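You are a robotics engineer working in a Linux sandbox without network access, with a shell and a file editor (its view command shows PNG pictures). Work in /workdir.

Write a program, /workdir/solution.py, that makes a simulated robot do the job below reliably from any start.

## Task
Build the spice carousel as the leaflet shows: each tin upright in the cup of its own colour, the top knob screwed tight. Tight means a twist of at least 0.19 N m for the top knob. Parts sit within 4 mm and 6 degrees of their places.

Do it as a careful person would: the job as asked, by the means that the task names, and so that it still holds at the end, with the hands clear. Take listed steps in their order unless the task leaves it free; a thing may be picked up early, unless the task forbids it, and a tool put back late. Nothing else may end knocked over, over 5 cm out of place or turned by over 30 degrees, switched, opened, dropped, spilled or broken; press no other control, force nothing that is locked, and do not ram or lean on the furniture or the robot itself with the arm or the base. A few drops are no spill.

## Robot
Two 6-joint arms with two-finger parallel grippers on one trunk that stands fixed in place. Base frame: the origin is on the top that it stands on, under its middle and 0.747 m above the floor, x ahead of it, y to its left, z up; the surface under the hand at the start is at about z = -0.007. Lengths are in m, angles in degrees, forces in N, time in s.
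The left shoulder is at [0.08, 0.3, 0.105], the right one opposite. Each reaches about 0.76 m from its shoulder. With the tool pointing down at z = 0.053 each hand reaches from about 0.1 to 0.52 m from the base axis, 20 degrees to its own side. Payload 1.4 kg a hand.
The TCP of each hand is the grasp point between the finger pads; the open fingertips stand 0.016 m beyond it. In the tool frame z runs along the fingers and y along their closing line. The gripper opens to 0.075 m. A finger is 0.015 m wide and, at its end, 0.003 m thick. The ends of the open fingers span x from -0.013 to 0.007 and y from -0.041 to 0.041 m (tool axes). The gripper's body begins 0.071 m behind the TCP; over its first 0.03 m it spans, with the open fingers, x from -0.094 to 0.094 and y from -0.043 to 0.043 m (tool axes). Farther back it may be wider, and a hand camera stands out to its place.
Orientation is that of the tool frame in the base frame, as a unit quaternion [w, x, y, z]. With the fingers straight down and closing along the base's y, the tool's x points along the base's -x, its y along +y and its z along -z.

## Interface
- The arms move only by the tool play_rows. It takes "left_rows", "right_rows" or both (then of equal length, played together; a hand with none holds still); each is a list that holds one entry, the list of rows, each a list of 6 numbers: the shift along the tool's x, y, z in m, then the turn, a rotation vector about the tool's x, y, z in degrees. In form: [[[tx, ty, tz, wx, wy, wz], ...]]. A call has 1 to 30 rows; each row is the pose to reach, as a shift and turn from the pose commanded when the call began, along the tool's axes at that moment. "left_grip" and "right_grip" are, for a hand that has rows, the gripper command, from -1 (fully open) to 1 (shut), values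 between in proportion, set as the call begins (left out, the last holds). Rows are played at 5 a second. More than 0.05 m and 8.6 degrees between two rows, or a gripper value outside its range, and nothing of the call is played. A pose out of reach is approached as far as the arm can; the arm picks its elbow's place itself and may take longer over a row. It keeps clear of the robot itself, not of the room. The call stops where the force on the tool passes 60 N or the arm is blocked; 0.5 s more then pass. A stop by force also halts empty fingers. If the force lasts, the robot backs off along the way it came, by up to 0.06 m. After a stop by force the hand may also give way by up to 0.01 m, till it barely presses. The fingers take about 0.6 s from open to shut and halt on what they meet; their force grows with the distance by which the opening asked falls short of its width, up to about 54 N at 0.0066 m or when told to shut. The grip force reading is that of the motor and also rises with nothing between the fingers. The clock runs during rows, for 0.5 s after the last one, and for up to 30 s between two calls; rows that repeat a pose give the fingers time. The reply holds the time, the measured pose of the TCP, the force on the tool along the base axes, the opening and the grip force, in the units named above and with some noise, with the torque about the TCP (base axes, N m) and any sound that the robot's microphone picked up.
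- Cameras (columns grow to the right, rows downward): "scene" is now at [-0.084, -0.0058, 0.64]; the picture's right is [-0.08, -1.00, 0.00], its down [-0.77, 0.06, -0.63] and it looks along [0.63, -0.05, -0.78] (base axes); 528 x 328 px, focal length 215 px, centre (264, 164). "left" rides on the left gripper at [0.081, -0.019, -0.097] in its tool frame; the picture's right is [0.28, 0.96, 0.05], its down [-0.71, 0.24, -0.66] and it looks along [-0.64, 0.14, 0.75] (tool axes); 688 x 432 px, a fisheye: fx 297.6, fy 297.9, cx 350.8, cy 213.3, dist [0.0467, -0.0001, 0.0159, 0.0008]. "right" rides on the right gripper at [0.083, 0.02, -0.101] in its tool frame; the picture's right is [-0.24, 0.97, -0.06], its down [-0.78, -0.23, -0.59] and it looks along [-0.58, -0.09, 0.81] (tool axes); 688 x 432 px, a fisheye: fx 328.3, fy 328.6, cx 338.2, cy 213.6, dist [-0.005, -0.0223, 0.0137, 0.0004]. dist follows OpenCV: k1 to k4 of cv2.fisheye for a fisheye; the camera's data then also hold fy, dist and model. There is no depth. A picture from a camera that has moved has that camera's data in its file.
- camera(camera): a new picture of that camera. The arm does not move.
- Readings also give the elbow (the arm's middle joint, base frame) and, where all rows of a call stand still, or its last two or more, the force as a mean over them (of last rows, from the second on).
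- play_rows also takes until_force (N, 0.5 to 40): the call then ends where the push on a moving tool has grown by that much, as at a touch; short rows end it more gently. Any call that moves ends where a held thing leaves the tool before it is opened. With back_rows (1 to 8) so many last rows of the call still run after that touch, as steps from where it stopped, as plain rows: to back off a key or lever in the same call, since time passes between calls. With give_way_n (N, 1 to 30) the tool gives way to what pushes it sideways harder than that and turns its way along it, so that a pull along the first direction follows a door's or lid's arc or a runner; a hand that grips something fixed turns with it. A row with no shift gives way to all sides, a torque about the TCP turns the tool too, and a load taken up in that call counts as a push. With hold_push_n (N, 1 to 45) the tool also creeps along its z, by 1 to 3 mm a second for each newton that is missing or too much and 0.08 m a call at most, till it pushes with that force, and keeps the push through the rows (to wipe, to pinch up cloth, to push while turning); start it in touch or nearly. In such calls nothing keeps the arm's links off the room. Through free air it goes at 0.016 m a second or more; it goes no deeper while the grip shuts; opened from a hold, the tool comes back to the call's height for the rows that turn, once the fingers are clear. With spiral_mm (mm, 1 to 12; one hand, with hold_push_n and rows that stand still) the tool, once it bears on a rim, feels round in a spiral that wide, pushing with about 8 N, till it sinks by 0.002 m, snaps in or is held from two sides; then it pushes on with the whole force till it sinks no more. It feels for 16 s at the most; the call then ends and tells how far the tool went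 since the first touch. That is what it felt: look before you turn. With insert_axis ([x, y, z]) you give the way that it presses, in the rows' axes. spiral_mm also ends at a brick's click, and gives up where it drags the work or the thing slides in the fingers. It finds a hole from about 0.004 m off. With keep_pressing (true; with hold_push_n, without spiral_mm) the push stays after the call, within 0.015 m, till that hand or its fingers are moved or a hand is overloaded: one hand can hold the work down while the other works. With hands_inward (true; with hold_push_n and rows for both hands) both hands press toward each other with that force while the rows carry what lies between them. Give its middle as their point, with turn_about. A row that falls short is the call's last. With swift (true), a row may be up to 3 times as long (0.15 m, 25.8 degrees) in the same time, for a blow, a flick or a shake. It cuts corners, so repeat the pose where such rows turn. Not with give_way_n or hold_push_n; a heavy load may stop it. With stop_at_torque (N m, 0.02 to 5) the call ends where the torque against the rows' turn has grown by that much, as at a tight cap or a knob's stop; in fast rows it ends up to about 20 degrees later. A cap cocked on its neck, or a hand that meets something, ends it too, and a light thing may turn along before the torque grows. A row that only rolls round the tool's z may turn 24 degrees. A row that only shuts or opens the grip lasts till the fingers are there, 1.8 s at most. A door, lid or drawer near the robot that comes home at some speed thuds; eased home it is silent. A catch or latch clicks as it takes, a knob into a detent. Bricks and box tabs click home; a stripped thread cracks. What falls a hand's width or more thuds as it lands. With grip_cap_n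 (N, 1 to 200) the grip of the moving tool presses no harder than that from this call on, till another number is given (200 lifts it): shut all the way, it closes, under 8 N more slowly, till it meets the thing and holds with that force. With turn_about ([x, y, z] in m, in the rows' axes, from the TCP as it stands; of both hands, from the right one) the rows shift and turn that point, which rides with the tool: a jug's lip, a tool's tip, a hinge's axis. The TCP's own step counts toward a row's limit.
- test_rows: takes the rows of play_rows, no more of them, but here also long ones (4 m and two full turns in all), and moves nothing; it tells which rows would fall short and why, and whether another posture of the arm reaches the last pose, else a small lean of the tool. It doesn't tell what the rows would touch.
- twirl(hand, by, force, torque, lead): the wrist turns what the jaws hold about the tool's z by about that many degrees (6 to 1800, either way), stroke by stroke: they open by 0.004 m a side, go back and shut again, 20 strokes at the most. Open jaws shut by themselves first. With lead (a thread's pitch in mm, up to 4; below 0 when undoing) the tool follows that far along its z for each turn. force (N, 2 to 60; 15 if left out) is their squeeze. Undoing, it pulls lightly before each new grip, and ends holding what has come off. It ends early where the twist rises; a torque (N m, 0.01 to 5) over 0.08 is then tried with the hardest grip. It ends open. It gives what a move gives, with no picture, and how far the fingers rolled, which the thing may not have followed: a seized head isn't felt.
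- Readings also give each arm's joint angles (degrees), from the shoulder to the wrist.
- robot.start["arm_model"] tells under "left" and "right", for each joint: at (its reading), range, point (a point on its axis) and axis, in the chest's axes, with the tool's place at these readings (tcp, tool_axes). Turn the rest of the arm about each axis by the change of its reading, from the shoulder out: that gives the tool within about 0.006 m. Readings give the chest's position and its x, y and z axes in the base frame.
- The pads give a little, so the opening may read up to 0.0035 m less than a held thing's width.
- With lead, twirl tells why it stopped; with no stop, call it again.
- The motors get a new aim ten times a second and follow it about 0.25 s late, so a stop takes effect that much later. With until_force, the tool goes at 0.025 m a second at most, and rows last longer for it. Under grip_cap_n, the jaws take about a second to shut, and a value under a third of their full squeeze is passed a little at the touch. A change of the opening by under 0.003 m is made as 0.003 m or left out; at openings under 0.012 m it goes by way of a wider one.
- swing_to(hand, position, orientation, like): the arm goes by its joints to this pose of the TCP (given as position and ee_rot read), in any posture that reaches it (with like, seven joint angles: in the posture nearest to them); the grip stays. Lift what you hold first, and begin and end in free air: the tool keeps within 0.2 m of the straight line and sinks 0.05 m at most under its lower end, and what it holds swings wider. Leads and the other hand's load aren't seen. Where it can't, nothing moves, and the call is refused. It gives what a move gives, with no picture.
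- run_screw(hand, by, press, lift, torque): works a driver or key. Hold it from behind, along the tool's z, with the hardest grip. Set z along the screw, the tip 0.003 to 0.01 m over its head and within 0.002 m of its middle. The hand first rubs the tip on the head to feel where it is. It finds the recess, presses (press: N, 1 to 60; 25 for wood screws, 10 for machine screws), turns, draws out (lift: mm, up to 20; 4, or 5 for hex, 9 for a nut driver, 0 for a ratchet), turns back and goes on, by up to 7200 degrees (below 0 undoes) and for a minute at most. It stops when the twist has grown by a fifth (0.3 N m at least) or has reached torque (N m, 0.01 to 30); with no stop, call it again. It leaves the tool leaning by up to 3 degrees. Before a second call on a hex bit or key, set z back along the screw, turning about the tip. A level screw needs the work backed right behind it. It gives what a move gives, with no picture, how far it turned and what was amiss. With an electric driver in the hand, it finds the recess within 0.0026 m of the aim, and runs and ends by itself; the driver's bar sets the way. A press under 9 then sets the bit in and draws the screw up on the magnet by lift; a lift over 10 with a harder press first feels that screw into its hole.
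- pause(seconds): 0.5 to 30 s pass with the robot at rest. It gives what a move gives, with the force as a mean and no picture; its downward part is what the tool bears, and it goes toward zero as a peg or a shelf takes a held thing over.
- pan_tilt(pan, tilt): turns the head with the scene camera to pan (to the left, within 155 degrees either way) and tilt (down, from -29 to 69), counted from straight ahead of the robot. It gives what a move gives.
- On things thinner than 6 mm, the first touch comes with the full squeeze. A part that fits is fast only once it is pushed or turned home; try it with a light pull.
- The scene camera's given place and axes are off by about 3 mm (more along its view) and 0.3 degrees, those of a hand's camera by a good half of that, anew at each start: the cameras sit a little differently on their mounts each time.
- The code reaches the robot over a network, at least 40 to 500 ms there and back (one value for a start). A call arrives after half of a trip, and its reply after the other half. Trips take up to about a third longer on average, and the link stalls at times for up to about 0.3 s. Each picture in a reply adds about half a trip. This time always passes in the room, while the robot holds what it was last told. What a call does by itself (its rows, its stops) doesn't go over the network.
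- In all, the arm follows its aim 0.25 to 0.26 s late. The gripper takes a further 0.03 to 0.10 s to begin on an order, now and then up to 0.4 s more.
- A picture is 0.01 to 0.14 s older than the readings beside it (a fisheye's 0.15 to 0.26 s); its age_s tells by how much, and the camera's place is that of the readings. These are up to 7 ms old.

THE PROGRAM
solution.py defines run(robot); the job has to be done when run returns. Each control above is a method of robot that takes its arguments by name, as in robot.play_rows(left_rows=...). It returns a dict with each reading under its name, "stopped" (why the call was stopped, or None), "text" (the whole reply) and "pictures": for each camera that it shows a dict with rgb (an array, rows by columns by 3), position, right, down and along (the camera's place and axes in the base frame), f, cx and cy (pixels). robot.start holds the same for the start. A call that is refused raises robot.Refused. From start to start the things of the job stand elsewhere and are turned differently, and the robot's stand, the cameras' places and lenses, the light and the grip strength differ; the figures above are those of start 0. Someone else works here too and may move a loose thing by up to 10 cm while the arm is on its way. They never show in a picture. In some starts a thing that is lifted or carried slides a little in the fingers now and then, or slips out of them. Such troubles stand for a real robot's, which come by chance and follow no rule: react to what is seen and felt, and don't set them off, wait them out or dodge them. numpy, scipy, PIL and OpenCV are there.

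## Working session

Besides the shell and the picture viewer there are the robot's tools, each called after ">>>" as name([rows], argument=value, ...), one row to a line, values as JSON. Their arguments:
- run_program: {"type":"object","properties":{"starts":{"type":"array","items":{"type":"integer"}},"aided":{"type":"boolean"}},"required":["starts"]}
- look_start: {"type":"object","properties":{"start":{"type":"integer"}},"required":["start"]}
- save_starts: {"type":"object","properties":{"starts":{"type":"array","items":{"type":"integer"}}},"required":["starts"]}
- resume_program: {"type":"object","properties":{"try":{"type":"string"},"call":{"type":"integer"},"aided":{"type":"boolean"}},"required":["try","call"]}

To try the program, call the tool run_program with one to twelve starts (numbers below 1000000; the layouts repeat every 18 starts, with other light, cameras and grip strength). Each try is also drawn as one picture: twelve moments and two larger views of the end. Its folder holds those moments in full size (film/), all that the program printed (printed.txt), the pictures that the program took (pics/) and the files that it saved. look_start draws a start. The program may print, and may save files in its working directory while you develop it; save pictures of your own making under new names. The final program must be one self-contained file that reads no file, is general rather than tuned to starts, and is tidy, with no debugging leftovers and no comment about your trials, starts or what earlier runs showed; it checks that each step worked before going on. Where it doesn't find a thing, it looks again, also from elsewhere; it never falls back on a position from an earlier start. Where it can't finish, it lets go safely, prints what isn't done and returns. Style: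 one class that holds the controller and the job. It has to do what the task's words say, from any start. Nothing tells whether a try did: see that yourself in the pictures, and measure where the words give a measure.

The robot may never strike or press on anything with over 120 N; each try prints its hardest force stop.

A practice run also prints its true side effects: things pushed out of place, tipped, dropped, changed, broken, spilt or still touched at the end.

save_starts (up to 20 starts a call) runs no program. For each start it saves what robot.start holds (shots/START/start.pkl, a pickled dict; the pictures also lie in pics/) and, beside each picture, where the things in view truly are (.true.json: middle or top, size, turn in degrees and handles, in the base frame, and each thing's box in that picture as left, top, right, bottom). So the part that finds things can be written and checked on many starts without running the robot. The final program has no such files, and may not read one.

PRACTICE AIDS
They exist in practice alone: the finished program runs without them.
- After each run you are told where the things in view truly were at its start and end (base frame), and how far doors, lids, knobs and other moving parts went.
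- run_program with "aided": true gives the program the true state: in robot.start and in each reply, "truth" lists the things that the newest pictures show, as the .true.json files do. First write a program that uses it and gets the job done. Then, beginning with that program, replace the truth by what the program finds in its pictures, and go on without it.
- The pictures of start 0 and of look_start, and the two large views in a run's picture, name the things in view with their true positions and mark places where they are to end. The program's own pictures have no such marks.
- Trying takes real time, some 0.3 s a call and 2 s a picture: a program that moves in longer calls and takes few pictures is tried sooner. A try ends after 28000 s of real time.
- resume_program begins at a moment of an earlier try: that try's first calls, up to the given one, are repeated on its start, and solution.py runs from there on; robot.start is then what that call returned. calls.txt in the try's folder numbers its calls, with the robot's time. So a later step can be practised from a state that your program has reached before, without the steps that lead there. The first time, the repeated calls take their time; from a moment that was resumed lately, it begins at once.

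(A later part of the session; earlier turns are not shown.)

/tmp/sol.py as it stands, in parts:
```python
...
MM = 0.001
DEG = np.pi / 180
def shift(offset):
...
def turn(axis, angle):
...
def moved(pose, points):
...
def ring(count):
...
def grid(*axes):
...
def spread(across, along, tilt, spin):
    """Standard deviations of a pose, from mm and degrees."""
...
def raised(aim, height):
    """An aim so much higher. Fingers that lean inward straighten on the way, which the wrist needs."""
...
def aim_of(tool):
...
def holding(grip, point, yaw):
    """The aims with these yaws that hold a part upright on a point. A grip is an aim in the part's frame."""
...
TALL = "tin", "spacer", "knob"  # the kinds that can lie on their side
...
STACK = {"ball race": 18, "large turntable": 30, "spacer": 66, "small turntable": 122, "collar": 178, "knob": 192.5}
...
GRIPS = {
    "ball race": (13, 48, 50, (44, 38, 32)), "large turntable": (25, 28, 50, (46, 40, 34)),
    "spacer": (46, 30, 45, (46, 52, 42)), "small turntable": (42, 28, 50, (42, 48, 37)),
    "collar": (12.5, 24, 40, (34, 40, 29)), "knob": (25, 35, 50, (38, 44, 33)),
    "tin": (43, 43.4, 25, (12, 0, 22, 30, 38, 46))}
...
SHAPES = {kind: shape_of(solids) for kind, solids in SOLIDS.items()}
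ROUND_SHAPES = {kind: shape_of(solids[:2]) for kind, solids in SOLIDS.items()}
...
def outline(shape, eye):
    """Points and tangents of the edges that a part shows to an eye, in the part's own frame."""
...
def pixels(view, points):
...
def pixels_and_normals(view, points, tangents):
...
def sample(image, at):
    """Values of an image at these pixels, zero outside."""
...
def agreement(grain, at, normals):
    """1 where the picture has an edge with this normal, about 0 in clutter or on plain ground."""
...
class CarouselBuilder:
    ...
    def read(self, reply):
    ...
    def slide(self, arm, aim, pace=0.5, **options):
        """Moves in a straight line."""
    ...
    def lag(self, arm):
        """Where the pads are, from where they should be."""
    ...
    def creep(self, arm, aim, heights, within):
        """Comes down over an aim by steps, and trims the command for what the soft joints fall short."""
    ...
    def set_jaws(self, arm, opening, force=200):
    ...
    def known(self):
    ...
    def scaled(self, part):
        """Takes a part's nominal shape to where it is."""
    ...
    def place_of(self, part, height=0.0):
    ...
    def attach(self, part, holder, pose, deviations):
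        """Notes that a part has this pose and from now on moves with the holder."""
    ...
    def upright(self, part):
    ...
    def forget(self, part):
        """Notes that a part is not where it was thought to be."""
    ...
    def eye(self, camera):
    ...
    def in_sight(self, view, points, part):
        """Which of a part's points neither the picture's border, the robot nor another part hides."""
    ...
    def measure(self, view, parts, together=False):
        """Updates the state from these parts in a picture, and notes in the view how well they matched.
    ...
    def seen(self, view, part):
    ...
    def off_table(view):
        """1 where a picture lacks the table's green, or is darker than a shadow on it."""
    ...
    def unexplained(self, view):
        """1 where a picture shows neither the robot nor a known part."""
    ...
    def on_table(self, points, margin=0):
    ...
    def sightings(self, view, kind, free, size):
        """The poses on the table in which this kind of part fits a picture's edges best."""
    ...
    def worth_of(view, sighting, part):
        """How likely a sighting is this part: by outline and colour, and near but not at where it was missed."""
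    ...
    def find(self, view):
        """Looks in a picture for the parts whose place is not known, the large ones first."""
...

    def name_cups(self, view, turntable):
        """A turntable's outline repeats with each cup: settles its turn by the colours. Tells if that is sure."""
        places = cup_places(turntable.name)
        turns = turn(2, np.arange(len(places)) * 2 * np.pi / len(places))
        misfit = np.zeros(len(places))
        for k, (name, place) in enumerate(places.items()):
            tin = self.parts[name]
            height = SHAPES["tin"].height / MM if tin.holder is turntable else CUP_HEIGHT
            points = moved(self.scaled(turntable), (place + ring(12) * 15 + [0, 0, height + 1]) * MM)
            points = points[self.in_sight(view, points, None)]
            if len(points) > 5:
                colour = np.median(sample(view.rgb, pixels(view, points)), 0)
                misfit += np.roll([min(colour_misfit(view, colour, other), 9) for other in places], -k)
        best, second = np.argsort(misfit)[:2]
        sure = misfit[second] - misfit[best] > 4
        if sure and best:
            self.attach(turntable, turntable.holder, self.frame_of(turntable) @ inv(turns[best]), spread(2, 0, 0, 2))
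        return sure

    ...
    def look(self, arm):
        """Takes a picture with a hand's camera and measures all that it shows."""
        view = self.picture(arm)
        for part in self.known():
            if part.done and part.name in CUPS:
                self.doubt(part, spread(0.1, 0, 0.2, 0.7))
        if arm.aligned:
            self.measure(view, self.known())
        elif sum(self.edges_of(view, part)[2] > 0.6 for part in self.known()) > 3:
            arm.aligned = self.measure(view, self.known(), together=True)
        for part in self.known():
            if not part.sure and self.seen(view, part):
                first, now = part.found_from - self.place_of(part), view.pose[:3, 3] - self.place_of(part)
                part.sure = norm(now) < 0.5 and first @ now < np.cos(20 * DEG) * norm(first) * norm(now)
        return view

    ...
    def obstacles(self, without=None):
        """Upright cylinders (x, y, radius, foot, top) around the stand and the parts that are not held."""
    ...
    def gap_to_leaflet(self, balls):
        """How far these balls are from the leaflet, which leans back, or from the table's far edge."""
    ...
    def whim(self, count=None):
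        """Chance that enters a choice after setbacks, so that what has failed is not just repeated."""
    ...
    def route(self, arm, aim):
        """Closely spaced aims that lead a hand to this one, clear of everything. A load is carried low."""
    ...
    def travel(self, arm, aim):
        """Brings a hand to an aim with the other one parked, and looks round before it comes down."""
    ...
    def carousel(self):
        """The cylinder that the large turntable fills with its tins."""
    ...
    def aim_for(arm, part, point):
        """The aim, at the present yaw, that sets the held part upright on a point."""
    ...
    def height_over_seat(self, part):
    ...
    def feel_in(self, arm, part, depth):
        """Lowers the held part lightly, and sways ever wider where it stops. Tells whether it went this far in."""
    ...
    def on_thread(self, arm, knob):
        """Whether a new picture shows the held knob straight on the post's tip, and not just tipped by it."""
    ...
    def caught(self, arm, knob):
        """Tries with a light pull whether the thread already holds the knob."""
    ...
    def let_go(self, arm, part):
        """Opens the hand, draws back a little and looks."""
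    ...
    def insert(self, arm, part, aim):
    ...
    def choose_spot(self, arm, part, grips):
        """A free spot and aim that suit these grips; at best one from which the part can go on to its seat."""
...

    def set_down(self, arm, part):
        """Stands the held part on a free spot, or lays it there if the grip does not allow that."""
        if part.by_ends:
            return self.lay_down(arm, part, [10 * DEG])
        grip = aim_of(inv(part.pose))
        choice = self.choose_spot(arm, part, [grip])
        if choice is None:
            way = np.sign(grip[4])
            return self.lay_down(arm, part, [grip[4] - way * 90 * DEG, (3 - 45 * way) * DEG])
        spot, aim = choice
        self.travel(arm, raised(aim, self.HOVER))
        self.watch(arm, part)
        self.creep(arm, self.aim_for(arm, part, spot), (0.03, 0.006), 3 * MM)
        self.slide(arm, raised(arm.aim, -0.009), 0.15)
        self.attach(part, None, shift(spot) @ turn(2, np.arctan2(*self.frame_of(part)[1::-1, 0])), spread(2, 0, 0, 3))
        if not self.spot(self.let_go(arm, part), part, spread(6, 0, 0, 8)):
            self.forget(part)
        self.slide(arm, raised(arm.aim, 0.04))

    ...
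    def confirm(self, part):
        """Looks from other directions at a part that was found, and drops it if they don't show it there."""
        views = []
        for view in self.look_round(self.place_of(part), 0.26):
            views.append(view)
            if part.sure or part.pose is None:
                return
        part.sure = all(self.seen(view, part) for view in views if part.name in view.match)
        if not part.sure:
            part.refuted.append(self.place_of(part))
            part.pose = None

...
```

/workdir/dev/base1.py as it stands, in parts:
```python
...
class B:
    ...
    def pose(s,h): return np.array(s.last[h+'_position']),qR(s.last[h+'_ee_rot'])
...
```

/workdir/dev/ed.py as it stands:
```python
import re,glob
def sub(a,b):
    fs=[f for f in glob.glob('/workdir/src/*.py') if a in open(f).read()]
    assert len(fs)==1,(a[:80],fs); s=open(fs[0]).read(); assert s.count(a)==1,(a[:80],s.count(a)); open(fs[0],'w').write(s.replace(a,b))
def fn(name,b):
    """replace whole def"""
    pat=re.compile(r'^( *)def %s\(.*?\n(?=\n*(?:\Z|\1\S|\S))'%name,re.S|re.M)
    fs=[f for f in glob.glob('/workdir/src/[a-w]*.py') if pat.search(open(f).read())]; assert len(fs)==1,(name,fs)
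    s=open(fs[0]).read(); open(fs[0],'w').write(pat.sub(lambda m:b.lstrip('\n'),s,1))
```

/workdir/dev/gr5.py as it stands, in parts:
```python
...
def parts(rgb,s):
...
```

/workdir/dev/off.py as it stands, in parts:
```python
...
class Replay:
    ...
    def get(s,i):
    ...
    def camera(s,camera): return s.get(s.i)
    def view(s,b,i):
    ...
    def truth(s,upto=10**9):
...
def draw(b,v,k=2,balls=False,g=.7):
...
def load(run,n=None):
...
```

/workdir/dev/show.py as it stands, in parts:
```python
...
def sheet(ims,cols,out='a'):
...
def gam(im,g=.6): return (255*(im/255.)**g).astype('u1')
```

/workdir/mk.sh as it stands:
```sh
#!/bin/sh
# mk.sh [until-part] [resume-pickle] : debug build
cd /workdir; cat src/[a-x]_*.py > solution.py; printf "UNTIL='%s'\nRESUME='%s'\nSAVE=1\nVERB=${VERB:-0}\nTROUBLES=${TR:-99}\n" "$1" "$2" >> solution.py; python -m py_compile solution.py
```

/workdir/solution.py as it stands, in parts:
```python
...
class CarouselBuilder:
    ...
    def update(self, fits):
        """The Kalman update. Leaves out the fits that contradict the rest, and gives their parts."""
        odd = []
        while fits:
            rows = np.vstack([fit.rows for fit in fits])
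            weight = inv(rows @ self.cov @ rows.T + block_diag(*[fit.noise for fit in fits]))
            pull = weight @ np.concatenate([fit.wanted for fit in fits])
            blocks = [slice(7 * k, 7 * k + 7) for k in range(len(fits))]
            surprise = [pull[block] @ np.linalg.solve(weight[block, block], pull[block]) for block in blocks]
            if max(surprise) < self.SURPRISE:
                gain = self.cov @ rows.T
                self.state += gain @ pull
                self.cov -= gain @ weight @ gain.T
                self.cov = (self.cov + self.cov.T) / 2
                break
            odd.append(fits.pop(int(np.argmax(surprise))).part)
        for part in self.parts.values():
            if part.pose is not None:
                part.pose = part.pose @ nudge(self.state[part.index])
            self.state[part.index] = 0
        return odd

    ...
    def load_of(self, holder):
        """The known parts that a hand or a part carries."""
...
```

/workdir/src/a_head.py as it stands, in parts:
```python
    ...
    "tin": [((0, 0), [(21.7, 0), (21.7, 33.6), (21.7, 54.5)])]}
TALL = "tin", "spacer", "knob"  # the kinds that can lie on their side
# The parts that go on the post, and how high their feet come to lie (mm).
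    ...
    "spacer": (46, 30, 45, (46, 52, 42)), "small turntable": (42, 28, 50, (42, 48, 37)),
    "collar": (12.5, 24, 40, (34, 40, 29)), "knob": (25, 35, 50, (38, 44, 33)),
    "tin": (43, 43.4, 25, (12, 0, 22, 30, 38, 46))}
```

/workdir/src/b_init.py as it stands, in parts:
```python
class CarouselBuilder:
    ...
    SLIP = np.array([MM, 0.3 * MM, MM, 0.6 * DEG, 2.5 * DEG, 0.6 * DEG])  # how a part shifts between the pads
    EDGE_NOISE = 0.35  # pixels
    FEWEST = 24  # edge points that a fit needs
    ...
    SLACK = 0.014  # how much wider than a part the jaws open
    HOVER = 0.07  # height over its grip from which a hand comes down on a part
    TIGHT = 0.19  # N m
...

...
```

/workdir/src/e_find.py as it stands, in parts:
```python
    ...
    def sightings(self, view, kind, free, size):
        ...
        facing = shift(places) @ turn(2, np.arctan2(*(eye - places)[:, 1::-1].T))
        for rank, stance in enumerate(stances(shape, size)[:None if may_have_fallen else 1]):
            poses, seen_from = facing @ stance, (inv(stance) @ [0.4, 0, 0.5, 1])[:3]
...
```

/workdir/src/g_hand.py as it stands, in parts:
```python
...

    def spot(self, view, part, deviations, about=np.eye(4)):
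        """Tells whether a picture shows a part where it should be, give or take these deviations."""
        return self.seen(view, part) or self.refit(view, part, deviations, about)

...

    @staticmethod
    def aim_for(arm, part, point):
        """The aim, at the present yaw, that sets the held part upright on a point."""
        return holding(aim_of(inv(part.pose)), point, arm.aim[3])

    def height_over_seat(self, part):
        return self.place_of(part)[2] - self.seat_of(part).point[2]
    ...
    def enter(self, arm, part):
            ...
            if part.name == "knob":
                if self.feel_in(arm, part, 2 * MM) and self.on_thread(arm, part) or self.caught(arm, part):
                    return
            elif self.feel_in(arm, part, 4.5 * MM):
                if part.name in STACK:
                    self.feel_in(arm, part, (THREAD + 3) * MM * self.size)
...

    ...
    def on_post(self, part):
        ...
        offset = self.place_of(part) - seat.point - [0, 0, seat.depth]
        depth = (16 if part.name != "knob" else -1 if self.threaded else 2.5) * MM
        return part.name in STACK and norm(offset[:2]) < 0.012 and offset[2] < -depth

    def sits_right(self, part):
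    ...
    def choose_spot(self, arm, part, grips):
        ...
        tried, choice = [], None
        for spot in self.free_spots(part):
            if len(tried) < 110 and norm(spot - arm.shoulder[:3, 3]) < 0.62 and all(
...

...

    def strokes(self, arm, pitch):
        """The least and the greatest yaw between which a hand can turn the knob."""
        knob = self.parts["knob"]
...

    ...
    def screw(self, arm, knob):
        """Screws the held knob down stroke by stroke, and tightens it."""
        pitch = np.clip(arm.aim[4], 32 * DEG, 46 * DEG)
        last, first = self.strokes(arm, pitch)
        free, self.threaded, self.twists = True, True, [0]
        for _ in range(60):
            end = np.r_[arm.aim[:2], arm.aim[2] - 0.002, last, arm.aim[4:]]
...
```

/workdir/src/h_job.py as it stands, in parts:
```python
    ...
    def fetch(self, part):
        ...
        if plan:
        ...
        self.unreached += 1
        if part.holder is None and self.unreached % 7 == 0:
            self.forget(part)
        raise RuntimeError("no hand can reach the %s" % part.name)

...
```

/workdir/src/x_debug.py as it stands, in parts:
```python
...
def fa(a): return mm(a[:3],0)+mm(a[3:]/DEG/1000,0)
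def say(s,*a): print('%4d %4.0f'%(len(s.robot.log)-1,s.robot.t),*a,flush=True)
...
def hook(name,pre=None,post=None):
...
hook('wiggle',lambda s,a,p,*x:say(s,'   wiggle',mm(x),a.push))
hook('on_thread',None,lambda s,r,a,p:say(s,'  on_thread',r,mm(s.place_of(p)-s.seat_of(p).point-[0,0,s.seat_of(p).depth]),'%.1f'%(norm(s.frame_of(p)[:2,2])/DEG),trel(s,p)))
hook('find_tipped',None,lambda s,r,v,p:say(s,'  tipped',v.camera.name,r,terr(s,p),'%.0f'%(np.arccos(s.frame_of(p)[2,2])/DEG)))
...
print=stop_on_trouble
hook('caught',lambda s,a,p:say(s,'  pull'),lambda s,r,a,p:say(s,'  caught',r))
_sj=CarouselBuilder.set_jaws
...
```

```bash
cd /workdir && python - <<'E'
import sys,re; sys.path.insert(0,'dev')
from ed import *
sub('"knob": (25, 35, 50, (38, 44, 33))','"knob": (21.5, 35, 50, (38, 44, 33))')
sub('''TALL = "tin", "spacer", "knob"  # the kinds that can lie on their side''','''TALL = {"tin": [90], "spacer": [90], "knob": [90, 69]}  # the kinds that can lie on their side, and their tilts then''')
fn('stances','''
def stances(kind, size):
    """The poses in which a part can rest on the origin: upright, upside down, or lying any way round."""
    tilt, heading = np.vstack([(0, 0), (180, 0), grid(TALL[kind], range(0, 360, 12))]).T * DEG
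    poses = turn(2, heading) @ turn(1, tilt) @ shift([0, 0, -SHAPES[kind].height * size / 2])
    poses[:, 2, 3] -= moved(poses, SHAPES[kind].rims[:, :3] * size)[..., 2].min(1)
    return poses
''')
sub('enumerate(stances(shape, size)[:None if may_have_fallen else 1])','enumerate(stances(kind, size) if may_have_fallen else [np.eye(4)])')
fn('on_thread','''
    def start_thread(self, arm, knob):
        """Gives the held knob its first turn, and tries with a light pull whether the thread has taken it."""
        stand, (last, first) = arm.aim, self.strokes(arm, self.turning_pitch(arm))
        for yaw in ((first + last) / 2, last):
            self.slide(arm, np.r_[stand[:3], yaw, stand[4:]], 1)
        self.threaded, height = True, self.height_over_seat(knob)
        self.slide(arm, raised(arm.aim, self.lag(arm)[2] + 0.009), 0.15)
        self.threaded = self.height_over_seat(knob) < height + 0.0035
        self.slide(arm, np.r_[stand[:3], arm.aim[3:]] if self.threaded else np.r_[arm.aim[:3], stand[3:]])
        return self.threaded
''')
fn('caught','@@@\n'); sub('@@@\n\n','')
sub('''                if self.feel_in(arm, part, 2 * MM) and self.on_thread(arm, part) or self.caught(arm, part):
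                    return
''','''                self.feel_in(arm, part, 2 * MM)
                if self.height_over_seat(part) < seat.depth - 0.5 * MM and self.start_thread(arm, part):
                    return
''')
sub('''        depth = (16 if part.name != "knob" else -1 if self.threaded else 2.5) * MM
        return part.name in STACK and norm(offset[:2]) < 0.012 and offset[2] < -depth
''','''        depth = (16 if part.name != "knob" else -2 if self.threaded else 7) * MM
        return part.name in STACK and norm(offset[:2]) < 0.012 and offset[2] < -depth
''')
sub('''        free, self.threaded, self.twists = True, True, [0]
''','''        free, self.twists = True, [0]
''')
sub('''        pitch = np.clip(arm.aim[4], 32 * DEG, 46 * DEG)
''','''        pitch = self.turning_pitch(arm)
''')
sub('''    def strokes(self, arm, pitch):
''','''    @staticmethod
    def turning_pitch(arm):
        return np.clip(arm.aim[4], 32 * DEG, 46 * DEG)

    def strokes(self, arm, pitch):
''')
fn('free_spots','''
    def clearance(self, part, spots):
        """How much room a part would have on each of these spots."""
        solids = np.vstack([self.obstacles(part), self.carousel()])
        gap = (norm(spots[:, None, :2] - solids[:, :2], axis=-1) - solids[:, 2]).min(1)
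        gap = np.minimum(gap, self.gap_to_leaflet(np.insert(spots, 3, 0, axis=1)))
        return gap - SHAPES[part.kind].radius * self.size

    def free_spots(self, part):
        """Places on the table where a part can be set down, the best first."""
        spots = grid(*[axis[::2] for axis in self.MAP], [0])
        spots = spots[self.on_table(spots, 7) & (spots[:, 0] > 0.1)]
        gap = self.clearance(part, spots)
        worth = np.minimum(gap, 0.06) - 0.03 * norm(spots - self.place_of(part), axis=1)
        return spots[np.argsort(-worth)][gap[np.argsort(-worth)] > 0.018]
''')
sub('''    def spot(self, view, part, deviations, about=np.eye(4)):
''','''    def plan_push(self, part):
        """The best hand, start and end with which shut fingers push a hemmed-in part into the open, or None."""
        shell = moved(self.scaled(part), ROUND_SHAPES[part.kind].shell) * [1, 1, 0]
        middle = shell.mean(0)
        back = norm(shell - middle, axis=1).max() + 0.018
        aims = grid([0], [0], [min(GRIPS[part.kind][0], 18) * MM], self.YAWS[::2],
                    np.arange(-40, 51, 15) * DEG, np.array([-25, 0, 25]) * DEG)
        best, best_worth = None, 0
        for way in ring(16):
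            spots = middle + np.outer((0, 0.02, 0.04, 0.06), way)
            gain = self.clearance(part, spots) - self.clearance(part, spots[:1])
            if gain.min() < -0.003 or gain[-1] < 0.008 or not self.on_table(spots, 6)[-1]:
                continue
            start, halfway, end = (aims + np.r_[middle + way * (run - back), 0, 0, 0] for run in (0, 0.035, 0.07))
            for arm in self.arms:
                ease = np.min([self.ease(arm, each, (0, 0.03, self.HOVER), self.SHUT, self.obstacles(touched))
                               for each, touched in ((start, None), (halfway, part), (end, part))], 0)
                worth = min(ease.max(), 0.6) + 6 * gain[-1] + 0.2 * self.whim()
                if ease.max() > 0.1 and worth > best_worth:
                    best, best_worth = (arm, start[ease.argmax()], end[ease.argmax()]), worth
        return best

    def push_clear(self, arm, start, end):
        self.set_jaws(arm, self.SHUT)
        self.travel(arm, raised(start, self.HOVER))
        self.look(arm)
        self.creep(arm, start, (0.035, 0.014, 0), 3 * MM)
        self.slide(arm, end, 0.15)
        self.slide(arm, raised(end, self.HOVER))
        self.set_jaws(arm, 0.03)

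    def spot(self, view, part, deviations, about=np.eye(4)):
''')
sub('''        if part.holder is None and self.unreached % 7 == 0:
            self.forget(part)
''','''        if part.holder is None and self.unreached % (7 if self.upright(part) else 2) == 0:
            plan = self.plan_push(part)
            if plan:
                self.push_clear(*plan)
            self.forget(part)
''')
sub('''    HOVER = 0.07''','''    SHUT = 0.004  # the opening of jaws that push
    HOVER = 0.07''')
s=open('src/x_debug.py').read()
s=s[:s.index("hook('caught'")]+'''hook('start_thread',lambda s,a,p:say(s,'  pull'),lambda s,r,a,p:say(s,'  caught',r))
hook('push_clear',lambda s,a,x,y:say(s,' PUSH',a.name,fa(x),fa(y)))
'''
open('src/x_debug.py','w').write(s)
E
cd dev && cat > pu.py <<'E'
from off import *
R=Replay('054_start186'); ims=[]
for st,cs in ((562,[591]),(654,[672]),(654,[654]),(654,[685]),(654,[692])):
    b=load('054_186',st); b.robot=R; p=b.parts['knob']
    if p.pose is not None: b.forget(p)
    p.refuted=[]
    for c in cs:
        v=R.view(b,c); b.measure(v,b.known()); t=time.time(); b.find(v)
        print(c,time.time()-t,p.pose is not None and (b.place_of(p,.0167)/MM,p.pose[:3,2],v.match['knob']))
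    if p.pose is not None and c==672:
        t=time.time(); pl=b.plan_push(p); print(time.time()-t,pl and (pl[0].name,pl[1][:3]/MM,pl[1][3:]/DEG,pl[2][:3]/MM))
        print(len(b.route(pl[0],raised(pl[1],.07))))
E
OMP_NUM_THREADS=1 python pu.py
```

```text
591 5.35298228263855 (array([393.843, 237.111,  17.36 ]), array([ 0.106, -0.994, -0.002]), np.float64(0.905880183601726))
672 6.691686630249023 (array([388.358, 238.902,  16.686]), array([ 0.499, -0.787,  0.362]), np.float64(0.754506220333123))
4.218634843826294 ('left', array([372.36 , 277.514,  18.   ]), array([ 80., -40.,   0.]), array([399.147, 212.843,  18.   ]))
52
654 4.647311687469482 (array([389.537, 238.8  ,  16.941]), array([ 0.517, -0.773,  0.367]), np.float64(0.8148378054450013))
685 5.743213653564453 (array([389.49 , 239.058,  16.85 ]), array([ 0.524, -0.77 ,  0.363]), np.float64(0.812209315518549))
692 2.5432581901550293 (array([393.949, 238.248,  17.374]), array([-0.078, -0.997, -0.003]), np.float64(0.8148116409573228))
```

```bash
cd /workdir/dev && cat > pu2.py <<'E'
from off import *
R=Replay('054_start186')
b=load('054_186',654); b.robot=R; p=b.parts['knob']; b.forget(p); p.refuted=[]
v=R.view(b,654); b.measure(v,b.known()); b.find(v)
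pickle.dump({k:v for k,v in b.__dict__.items() if k not in('robot','reply')},open('/tmp/b186.pkl','wb'))
self,part=b,p
shell = moved(self.scaled(part), ROUND_SHAPES[part.kind].shell) * [1, 1, 0]
middle = shell.mean(0); back = norm(shell - middle, axis=1).max() + 0.018
print(middle,back,b.carousel(),b.front[100:115])
aims = grid([0], [0], [min(GRIPS[part.kind][0], 18) * MM], self.YAWS[::2], np.arange(-40, 51, 15) * DEG, np.array([-25,-12, 0,12, 25]) * DEG)
for way in ring(16):
    spots = middle + np.outer((0, 0.02, 0.04, 0.06,.09), way)
    gain = self.clearance(part, spots) - self.clearance(part, spots[:1])
    if gain.min()<-.003: continue
    start, halfway, end = (aims + np.r_[middle + way * (run - back), 0, 0, 0] for run in (0, 0.035, 0.07))
    for arm in self.arms:
        ease = np.min([self.ease(arm, each, (0, 0.03, self.HOVER), self.SHUT, self.obstacles(touched)) for each, touched in ((start, None), (halfway, part), (end, part))], 0)
        print(way[:2],(gain/MM).round(),arm.name,'%.2f'%ease.max(),aims[ease.argmax(),3:]/DEG)
E
OMP_NUM_THREADS=1 python pu2.py
```

```text
Traceback (most recent call last):
  File "/workdir/dev/pu2.py", line 3, in <module>
    b=load('054_186',654); b.robot=R; p=b.parts['knob']; b.forget(p); p.refuted=[]
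                                                         ~~~~~~~~^^^
  File "/tmp/sol.py", line 653, in forget
    part.missed.append(self.place_of(part) * [1, 1, 0])
                       ~~~~~~~~~~~~~^^^^^^
  File "/tmp/sol.py", line 636, in place_of
    return (self.scaled(part) @ [0, 0, height, 1])[:3]
            ~~~~~~~~~~~^^^^^^
  File "/tmp/sol.py", line 633, in scaled
    return self.frame_of(part) @ np.diag([self.size] * 3 + [1])
           ~~~~~~~~~~~~~^^^^^^
  File "/tmp/sol.py", line 628, in frame_of
    raise RuntimeError("the %s has been lost" % holder.name)
RuntimeError: the knob has been lost
```

```bash
cd /workdir/dev && sed -i 's/ b.forget(p);//' pu2.py && OMP_NUM_THREADS=1 python pu2.py
```

```text
[0.39  0.239 0.   ] 0.041768183038105075 [0.284 0.182 0.101 0.    0.091] [0.55 0.55 0.55 0.55 0.55 0.55 0.55 0.55 0.55 0.55 0.55 0.55 0.55 0.55 0.55]
[1. 0.] [ 0. 18. 36. 55. 45.] left -0.72 [120. -40.  25.]
[1. 0.] [ 0. 18. 36. 55. 45.] right -1.03 [-60. -40.  25.]
[0.924 0.383] [ 0. 20. 40. 60. 51.] left -0.97 [120. -10.  25.]
[0.924 0.383] [ 0. 20. 40. 60. 51.] right -1.58 [60. 50. 25.]
[0.707 0.707] [ 0. 19. 39. 58. 69.] left -0.51 [-40.   5. -25.]
[0.707 0.707] [ 0. 19. 39. 58. 69.] right -1.59 [60. 50. 25.]
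[0.383 0.924] [ 0. 16. 33. 51. 78.] left -0.36 [-40.   5. -25.]
[0.383 0.924] [ 0. 16. 33. 51. 78.] right -1.52 [60. 50. 25.]
[0. 1.] [ 0. 11. 23. 38. 61.] left -0.12 [-40. -10. -12.]
[0. 1.] [ 0. 11. 23. 38. 61.] right -1.39 [120.  50. -25.]
[-0.383  0.924] [ 0.  4. 10. 20. 37.] left 0.49 [-60.   5. -12.]
[-0.383  0.924] [ 0.  4. 10. 20. 37.] right -0.51 [-60. -40.  25.]
[ 0.383 -0.924] [ 0. -0.  3.  9. 22.] left 0.67 [ 60. -40. -12.]
[ 0.383 -0.924] [ 0. -0.  3.  9. 22.] right -0.80 [-60. -40.  25.]
[ 0.707 -0.707] [ 0.  7. 17. 29. 49.] left 0.54 [ 60. -40. -12.]
[ 0.707 -0.707] [ 0.  7. 17. 29. 49.] right -0.78 [-60. -40.  25.]
[ 0.924 -0.383] [ 0. 14. 29. 45. 51.] left -0.17 [ 80. -40.  12.]
[ 0.924 -0.383] [ 0. 14. 29. 45. 51.] right -1.26 [-60. -40.  25.]
```

```bash
cd /workdir && python - <<'E'
import sys,re; sys.path.insert(0,'dev')
from ed import *
sub('np.array([-25, 0, 25]) * DEG','np.arange(-24, 25, 12) * DEG')
E
TR=14 sh mk.sh "" /workdir/runs/054_start186/st0562.pkl; sed -n '561,563p' runs/054_start186/calls.txt
```

```text
561 1167.5 s swing_to
562 1169.0 s play_rows
563 1174.9 s play_rows
```

>>> resume_program(try="054_start186", call=562, aided=true)

```text
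start 186: the program ran to its end; ended at 2394 s after 442 calls; force stops 0; side effects: none; picture: runs/055_start186/film.png
truly, at the start (base frame, m): carousel base middle [0.288, 0.184, 0.099], turned -54.0 degrees; ball race middle [0.509, 0.23, 0.004], turned 105.0 degrees; paprika tin middle [0.44, 0.18, 0.026], turned -72.0 degrees; turmeric tin middle [0.518, -0.018, 0.026], turned 52.0 degrees; oregano tin middle [0.324, -0.085, 0.026], turned -132.0 degrees; cinnamon tin middle [0.268, 0.011, 0.026], turned -3.0 degrees; poppy tin middle [0.482, 0.069, 0.026], turned 174.0 degrees; garlic tin middle [0.582, -0.039, 0.026], turned 136.0 degrees; large turntable middle [0.162, 0.509, 0.016], turned -120.0 degrees; cumin tin middle [0.113, 0.184, 0.026], turned -49.0 degrees; sumac tin middle [0.437, 0.267, 0.026], turned -26.0 degrees; pepper tin middle [0.176, -0.102, 0.026], turned -10.0 degrees; ginger tin middle [0.321, -0.175, 0.026], turned 78.0 degrees; small turntable middle [0.422, 0.445, 0.026], turned 2.0 degrees; spacer column middle [0.398, -0.081, 0.026], turned 46.0 degrees; brass collar middle [0.34, 0.017, 0.004], turned 159.0 degrees
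truly, at the end (base frame, m): paprika tin middle [0.277, 0.257, 0.061], turned -42.0 degrees; turmeric tin middle [0.219, 0.211, 0.061], turned 97.0 degrees; oregano tin middle [0.23, 0.139, 0.061], turned -127.0 degrees; cinnamon tin middle [0.299, 0.111, 0.061], turned 6.0 degrees; poppy tin middle [0.356, 0.157, 0.061], turned -156.0 degrees; garlic tin middle [0.347, 0.23, 0.061], turned 126.0 degrees; large turntable middle [0.288, 0.184, 0.046], turned 68.0 degrees; cumin tin middle [0.333, 0.207, 0.152], turned -19.0 degrees; sumac tin middle [0.266, 0.229, 0.152], turned -46.0 degrees; pepper tin middle [0.244, 0.162, 0.152], turned 60.0 degrees; ginger tin middle [0.311, 0.14, 0.152], turned 78.0 degrees; small turntable middle [0.288, 0.184, 0.146], turned -19.0 degrees; brass collar middle [0.288, 0.184, 0.18], turned 160.0 degrees; top knob middle [0.537, 0.17, 0.015], turned -101.0 degrees
```

```bash
cd /workdir && grep -v "  base E\|  base  size\|STEP\|inspect" runs/055_start186/out.txt | cut -c1-140 | head -60; cd dev; python - <<'E'
from off import *
R=Replay('055_start186'); last=None
for i,l in enumerate(R.log):
    for t in l[2].get('truth') or []:
        if t['name']=='top knob' and t['centre']!=last: last=t['centre']; print(i,last,t['tilt'],t['yaw'],end='; ')
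E
```

```text
   4 1182   find scene unknown ['knob']
Trying again: not all parts can be found
 127 1533  review knob
 132 1546   find left unknown []
 132 1546   together left knob True 0.54
 132 1546   spot knob 0.54 #51 E(-117.4 -58.9 167.8)t69 off(-4.2 -2.5 -21.9)3.4
 136 1552   together left knob False 0.26
 136 1552   spot knob 0.26 #53 E(-117.4 -58.9 167.7)t69 off(-4.1 -2.4 -21.9)3.4
 136 1552   together left knob False 0.26
 140 1558   together left knob True 0.54
 140 1558   spot knob 0.54 #55 E(-118.1 -60.5 172.3)t69 off(-5.8 -3.3 -17.4)1.0
 140 1558  forget knob (278 179 170)
 144 1570   find scene unknown ['knob']
 154 1597   find left unknown []
 158 1613  confirm knob E(-7.8 -0.7 2.5)t69
 167 1634   sure True
Trying again: no hand can reach the knob
 167 1634  PUSH left (373 277 18)(60 -40 -12) (399 212 18)(60 -40 -12)
 178 1668  forget knob (381 251 11)
Trying again: no hand can reach the knob
 182 1681   find scene unknown ['knob']
 192 1708   find left unknown []
 196 1723  confirm knob E(-3.2 -5.3 2.0)t97
 216 1776   sure False
 221 1793   find scene unknown ['knob']
 231 1820   find left unknown []
 235 1835  confirm knob E(-2.1 -6.4 3.0)t97
 255 1889   sure False
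 260 1906   find scene unknown ['knob']
 270 1932   find left unknown []
 274 1947  confirm knob E(-6.0 -2.5 3.0)t97
 290 1995   sure True
 290 1995  pick left knob (415 197 18)(44 -10 0)
 299 2026   spot knob 0.78 #113 E(-6.4 -1.0 3.4)t97 
 305 2037   held w (0.5) lag (-0.6 1.3 -7.0)
 305 2037  set_down left knob
 305 2037  lay_down left knob [10.]
 310 2050   creep 2 lag (0.6 -0.2 1.2) TRUE(179.0 28.0)t92
 311 2052  forget knob (470 222 19)
 316 2057   find left unknown ['knob']
 330 2099   find left unknown []
 334 2112  confirm knob E(-5.7 -3.5 2.2)t97
 354 2169   sure False
 359 2186   find scene unknown ['knob']
 369 2213   find left unknown []
 373 2226  confirm knob E(-9.0 -7.6 3.2)t97
 393 2282   sure True
 393 2282  pick left knob (457 207 18)(281 42 0)
 402 2313   spot knob 0.63 #149 E(-8.3 -9.1 3.0)t97 
 408 2324   held w (5.7) lag (-1.3 0.3 -8.1)
 408 2324  set_down left knob
 408 2324   detour left (457 207 88)(-79 42 0)
 413 2337   spot knob 0.70 #152 E(-4.5 0.5 -6.9)t132 (-0 4 23)(0 -46 -15)
 415 2343   creep 2 lag (0.9 -0.2 2.7) TRUE(174.0 -35.0)t116
 419 2348   spot knob 0.70 #153  
 420 2350  pick left knob (471 147 22)(26 38 0)
 425 2360   together left knob True 0.45
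 425 2360   spot knob 0.45 #155  
 427 2363   together left knob True 0.43
 427 2363   spot knob 0.43 #156  
25 [0.396, 0.239, 0.015] 69 173.0; 176 [0.42, 0.199, 0.016] 97 -122.0; 177 [0.421, 0.198, 0.016] 97 -122.0; 304 [0.42, 0.199, 0.016] 92 -132.0; 305 [0.42, 0.201, 0.078] 92 -132.0; 306 [0.464, 0.211, 0.227] 92 143.0; 308 [0.465, 0.213, 0.088] 92 143.0; 309 [0.466, 0.213, 0.048] 92 143.0; 310 [0.467, 0.212, 0.023] 92 143.0; 311 [0.466, 0.213, 0.016] 92 143.0; 312 [0.466, 0.211, 0.016] 97 148.0; 407 [0.464, 0.21, 0.016] 99 150.0; 408 [0.462, 0.21, 0.078] 99 150.0; 409 [0.436, 0.217, 0.173] 88 -163.0; 410 [0.432, 0.162, 0.108] 105 27.0; 412 [0.464, 0.151, 0.094] 132 51.0; 414 [0.461, 0.15, 0.051] 118 63.0; 415 [0.462, 0.149, 0.033] 116 66.0; 416 [0.462, 0.151, 0.034] 116 66.0; 417 [0.484, 0.149, 0.015] 180 46.0; 430 [0.537, 0.17, 0.015] 180 -101.0; 
```

```bash
cd /workdir/dev && ls ../runs/055_start186/*.pkl | xargs -n1 basename | tr '\n' ' ' && cat > pu3.py <<'E'
from off import *
R=Replay('055_start186'); ims=[]
for st,end in ((196,216),(334,354),(373,403)):
    b=load('055_186',st); b.robot=R; p=b.parts['knob']
    for c in [c for c in R.cams if st<=c<=end and R.log[c][1]['camera']!='scene']:
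        v=R.view(b,c); b.measure(v,b.known())
        print(c,v.camera.name,'%.2f'%v.match.get('knob',-1),b.place_of(p,.0167)/MM,'heading %.0f tilt %.0f'%(b.heading(p)/DEG,np.arccos(p.pose[2,2])/DEG),R.truth(c)['knob']['centre'])
        k=5; u=(pixels(v,b.place_of(p,.017))*k).astype(int)
        ims.append(np.pad(draw(b,v,k,g=.55),((170,170),(170,170),(0,0)))[u[1]:u[1]+340,u[0]:u[0]+340])
sheet(ims[:8]+ims[-4:],4)
E
OMP_NUM_THREADS=1 python pu3.py
```

```text
log.pkl st0000.pkl st0127.pkl st0140.pkl st0158.pkl st0167.pkl st0178.pkl st0196.pkl st0216.pkl st0235.pkl st0255.pkl st0274.pkl st0290.pkl st0305.pkl st0316.pkl st0334.pkl st0354.pkl st0373.pkl st0393.pkl st0408.pkl st0420.pkl st0431.pkl 201 left 0.83 [418.99  192.447  17.331] heading 119 tilt 88 [0.421, 0.198, 0.016]
205 left 0.81 [419.551 192.477  17.318] heading 120 tilt 87 [0.421, 0.198, 0.016]
212 right 0.28 [419.555 192.513  17.319] heading 120 tilt 87 [0.421, 0.198, 0.016]
216 right 0.35 [419.674 192.569  17.319] heading 120 tilt 87 [0.421, 0.198, 0.016]
339 left 0.81 [460.002 207.703  16.534] heading 176 tilt 69 [0.466, 0.211, 0.016]
343 left 0.29 [460.109 207.835  16.49 ] heading 176 tilt 69 [0.466, 0.211, 0.016]
350 right 0.29 [460.122 208.112  16.479] heading 176 tilt 69 [0.466, 0.211, 0.016]
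354 right 0.37 [460.129 207.992  16.479] heading 176 tilt 69 [0.466, 0.211, 0.016]
378 left 0.58 [457.107 203.349  17.339] heading 100 tilt 83 [0.466, 0.211, 0.016]
382 left 0.38 [457.24  203.121  17.31 ] heading 100 tilt 83 [0.466, 0.211, 0.016]
389 right 0.32 [457.108 203.421  17.347] heading 100 tilt 83 [0.466, 0.211, 0.016]
393 right 0.43 [457.955 201.676  17.129] heading 101 tilt 84 [0.466, 0.211, 0.016]
402 left 0.63 [458.025 201.759  17.132] heading 100 tilt 83 [0.466, 0.211, 0.016]
```

View /workdir/pics/a.png

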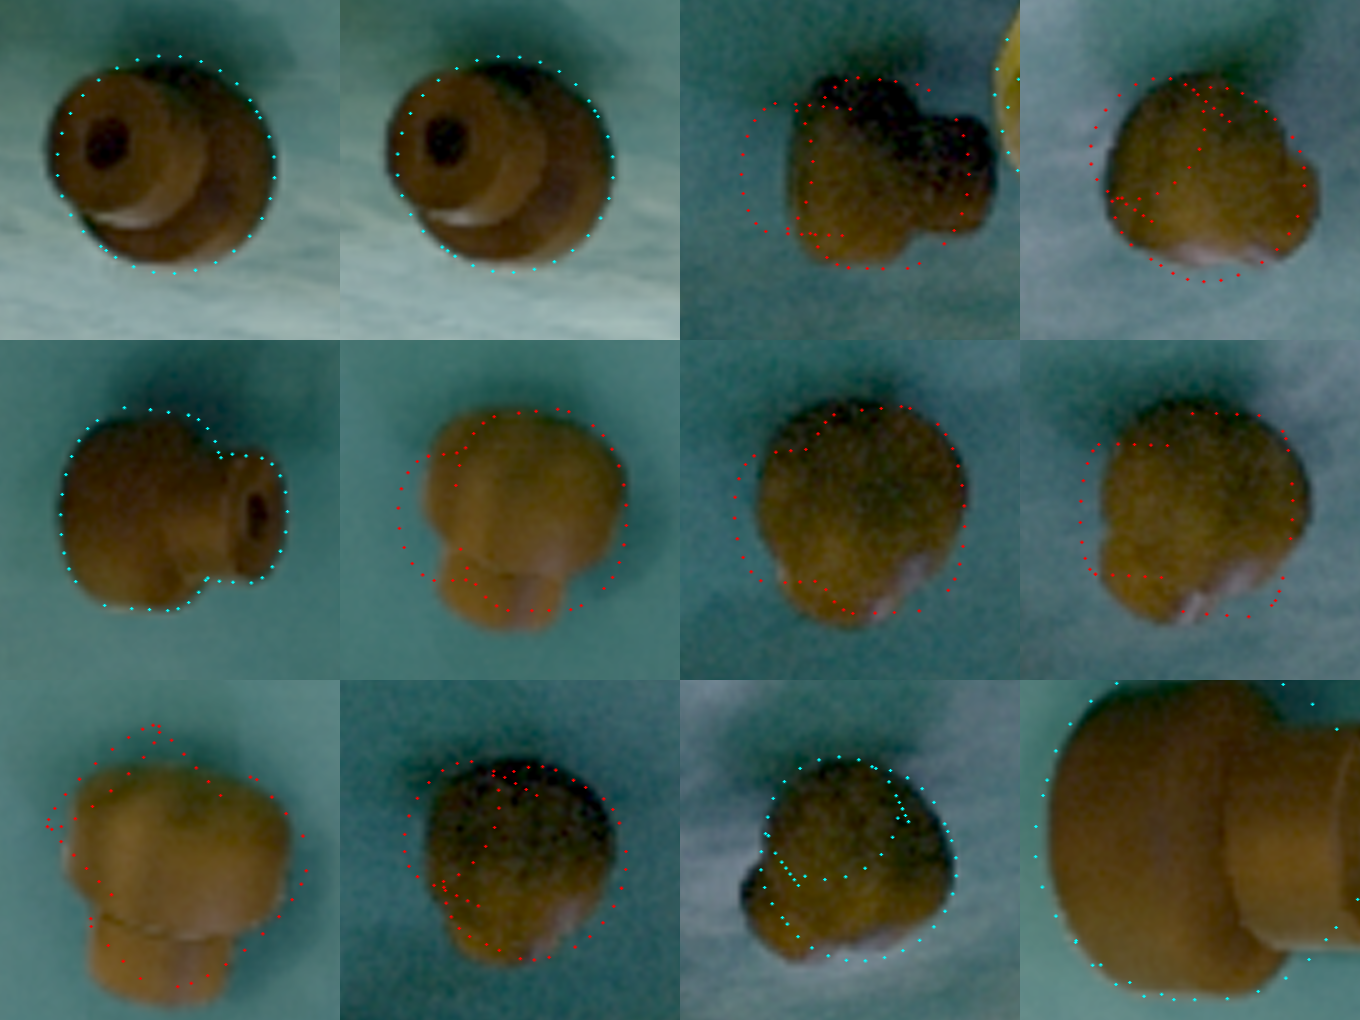

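```bash
cd /workdir && python - <<'E'
import sys,re; sys.path.insert(0,'dev')
from ed import *
sub('"knob": [90, 69]','"knob": [97, 69]')
sub('''    def name_cups(self, view, turntable):
''','''    def ambiguous(self, part):
        """Whether a part may have fallen, and one picture can't tell which way round it lies."""
        return part.name == "knob" and self.setbacks > 0

    def settle_stance(self, part, views):
        """Gives a part the stance that fits all these pictures best. Tells whether they show it so."""
        shape = SHAPES[part.kind]
        places = self.place_of(part, shape.height / 2) * [1, 1, 0] + grid(*[range(-14, 15)] * 2, [0]) * MM
        poses = shift(places) @ stances(part.kind, self.size)[:, None]
        match = np.zeros((len(views),) + poses.shape[:2])
        for view, rows in zip(views, match):
            for row, tried in zip(rows, poses):
                points, tangents = outline(shape, (inv(tried.mean(0)) @ view.pose)[:3, 3])
                row[:] = agreement(view.grain, *pixels_and_normals(view, moved(tried, points * self.size),
                                                                   tangents @ tried[0, :3, :3].T)).mean(1)
        best = match.max(2).sum(0).argmax()
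        self.attach(part, None, poses[best, match[:, best].sum(0).argmax()], spread(3, 0, 0, 0))
        return np.sort(match[:, best].max(1))[-2:].min() > 1.2 * self.MATCH

    def name_cups(self, view, turntable):
''')
sub('''            if not part.sure and self.seen(view, part):
''','''            if not part.sure and self.seen(view, part) and not self.ambiguous(part):
''')
sub('''        part.sure = all(self.seen(view, part) for view in views if part.name in view.match)
''','''        views = [view for view in views if part.name in view.match]
        if views and self.ambiguous(part):
            part.sure = self.settle_stance(part, views)
        else:
            part.sure = all(self.seen(view, part) for view in views)
''')
sub('''    def set_down(self, arm, part):
''','''    @staticmethod
    def standing_grip(part):
        """The grip to reckon with when a part is stood up. The knob rights itself, so the hand may lean less."""
        grip = aim_of(inv(part.pose))
        if part.name == "knob":
            grip[4] = np.clip(np.clip(grip[4], -38 * DEG, 38 * DEG), grip[4] - 12 * DEG, grip[4] + 12 * DEG)
        return grip

    def set_down(self, arm, part):
''')
sub('''        grip = aim_of(inv(part.pose))
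        choice = self.choose_spot(arm, part, [grip])
''','''        grip = self.standing_grip(part)
        choice = self.choose_spot(arm, part, [grip])
''')
sub('''        self.creep(arm, self.aim_for(arm, part, spot), (0.03, 0.006), 3 * MM)
''','''        self.creep(arm, holding(self.standing_grip(part), spot, aim[3]), (0.03, 0.006), 3 * MM)
''')
sub('''        if not self.spot(self.let_go(arm, part), part, spread(6, 0, 0, 8)):
''','''        part.sure = not self.ambiguous(part)
        if not self.spot(self.let_go(arm, part), part, spread(6, 0, 0, 8)):
''')
E
grep -n "aim_for" src/[a-w]*.py; cd dev; cat > pu3.py <<'E'
from off import *
ims=[]
for run,st,end in (('055',158,167),('055',196,216),('055',235,255),('055',334,354),('055',373,393),('054',595,615)):
    R=Replay(run+'_start186')
    b=load(run+'_186',st); b.robot=R; p=b.parts['knob']; V=[]
    for c in [c for c in R.cams if st<=c<=end and R.log[c][1]['camera']!='scene']:
        v=R.view(b,c); b.measure(v,b.known()); 
        if 'knob' in v.match: V.append(v)
    t=time.time(); r=b.settle_stance(p,V)
    print(st,len(V),r,'%.1fs'%(time.time()-t),b.place_of(p,.0167)/MM,'heading %.0f tilt %.0f'%(b.heading(p)/DEG,np.arccos(p.pose[2,2])/DEG),R.truth(c)['knob']['centre'],R.truth(c)['knob']['yaw']+90,R.truth(c)['knob']['tilt'])
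R=Replay('055_start186'); b=load('055_186',0); b.robot=R; p=b.parts['knob']
for c in [c for c in R.cams if c<127 and R.log[c][1]['camera']!='scene']:
    v=R.view(b,c); b.measure(v,b.known()); P=np.array([[.390,.239,.017]])
    if b.in_sight(v,P,None)[0]:
        free=b.unexplained(v)
        S_=sorted(b.sightings(v,'knob',free,b.size),key=lambda s:-s.match); S_=[s for s in S_ if norm(s.pose[:2,3]-P[0,:2])<.03][:1]
        print(c,v.camera.name,'dist %.2f'%norm(v.pose[:3,3]-P),'free',sample(free,pixels(v,P)),[(round(s.match,2),round(b.worth_of(v,s,p),2),s.colour.round(),v.ground.round()) for s in S_])
E
OMP_NUM_THREADS=1 python pu3.py
```

```text
src/g_hand.py:166:    def aim_for(arm, part, point):
src/g_hand.py:202:            self.creep(arm, self.aim_for(arm, part, mouth), (0.016, 0.009, 0.004)[min(attempt, 1):], 0.6 * MM)
158 2 True 0.5s [388.615 238.535  16.587] heading -60 tilt 69 [0.396, 0.239, 0.015] 263.0 69
196 4 True 1.1s [414.73  197.491  18.588] heading -48 tilt 97 [0.421, 0.198, 0.016] -32.0 97
235 4 True 1.1s [415.145 197.091  18.588] heading -48 tilt 97 [0.421, 0.198, 0.016] -32.0 97
334 4 True 1.2s [460.142 207.953  18.593] heading -132 tilt 97 [0.466, 0.211, 0.016] 238.0 97
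373 4 True 1.1s [459.932 208.592  18.599] heading -132 tilt 97 [0.466, 0.211, 0.016] 238.0 97
595 4 True 1.1s [390.253 236.483  16.585] heading -60 tilt 69 [0.396, 0.239, 0.015] 263.0 69
29 right dist 0.47 free [1.] [(np.float64(0.35), np.float64(0.28), array([44., 29.,  7.], dtype=float32), array([53., 82., 84.], dtype=float32))]
73 left dist 0.23 free [1.] [(np.float64(0.3), np.float64(0.21), array([24., 16.,  2.], dtype=float32), array([23., 59., 56.], dtype=float32))]
```

```bash
cd /workdir/dev; cat > pu4.py <<'E'
from off import *
ims=[]
R=Replay('055_start186'); b=load('055_186',0); b.robot=R; p=b.parts['knob']
for c in (29,73):
    v=R.view(b,c); b.measure(v,b.known()); print(v.pose[:3,3])
    ims+=[gam(v.rgb,.6),np.uint8(np.dstack([b.unexplained(v)*120,b.off_table(v)*255,0*v.frame]))]
print(b.on_table(np.array([[.39,.239,0]])))
sheet(ims,2)
E
OMP_NUM_THREADS=1 python pu4.py; grep inspect ../runs/055_start186/out.txt | head -26 | awk '{printf "%s %s %s %s; ",$1,$4,$5,$6}'
```

```text
[ 0.464 -0.22   0.103]
[0.323 0.254 0.239]
[ True]
9 left (375 59; 14 left (375 59; 18 right (375 59; 25 right (375 59; 29 right (50 -340; 29 left (50 260; 29 left (50 60; 36 left (50 660; 41 right (50 -540; 46 left (50 460; 51 right (50 -140; 57 right (220 -540; 62 right (220 -340; 66 left (450 260; 73 left (220 660; 77 left (220 460; 81 right (220 -140; 87 left (220 60; 94 left (220 260; 94 right (450 -540; 100 right (450 -340; 104 right (450 -140; 108 left (450 60; 115 left (450 460; 119 left (450 660; 127 left (284 182; 
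```

View /workdir/pics/a.png

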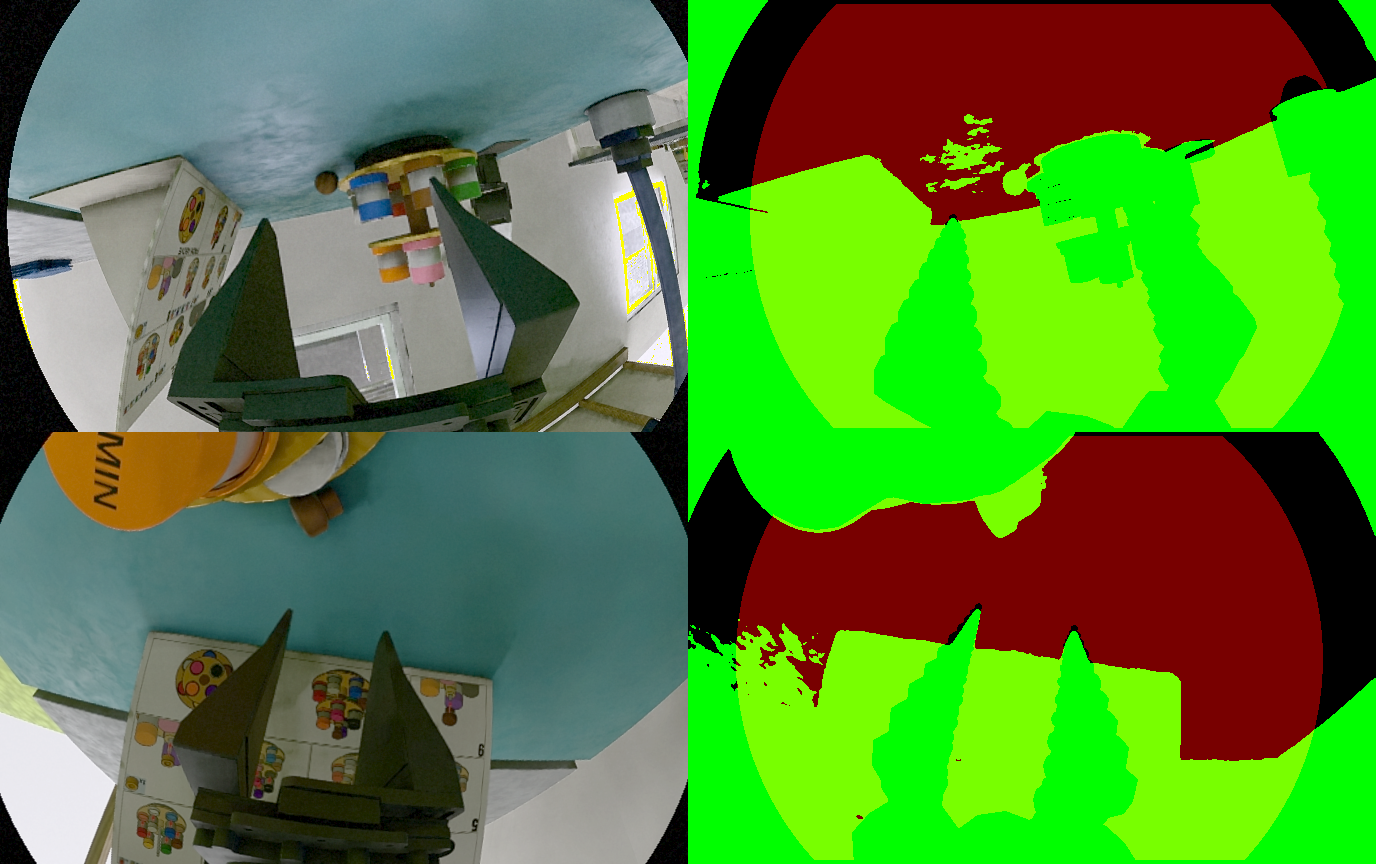

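```bash
cd /workdir && python - <<'E'
import sys,re; sys.path.insert(0,'dev')
from ed import *
sub('''        for part in self.parts.values():
            for point in part.missed[:-3:-1]:
''','''        behind_carousel = [1.25 * self.place_of(self.base)] if self.load_of(self.base) else []
        for part in self.parts.values():
            for point in part.missed[:-3:-1] + behind_carousel:
''')
sub('''    @staticmethod
    def aim_for(arm, part, point):
        """The aim, at the present yaw, that sets the held part upright on a point."""
        return holding(aim_of(inv(part.pose)), point, arm.aim[3])

''','')
sub('''            self.creep(arm, self.aim_for(arm, part, mouth), (0.016, 0.009, 0.004)[min(attempt, 1):], 0.6 * MM)
''','''            aim = holding(aim_of(inv(part.pose)), mouth, arm.aim[3])
            self.creep(arm, aim, (0.016, 0.009, 0.004)[min(attempt, 1):], 0.6 * MM)
''')
E
TR=14 sh mk.sh "" /workdir/runs/054_start186/st0562.pkl
```

```text
(no output)
```

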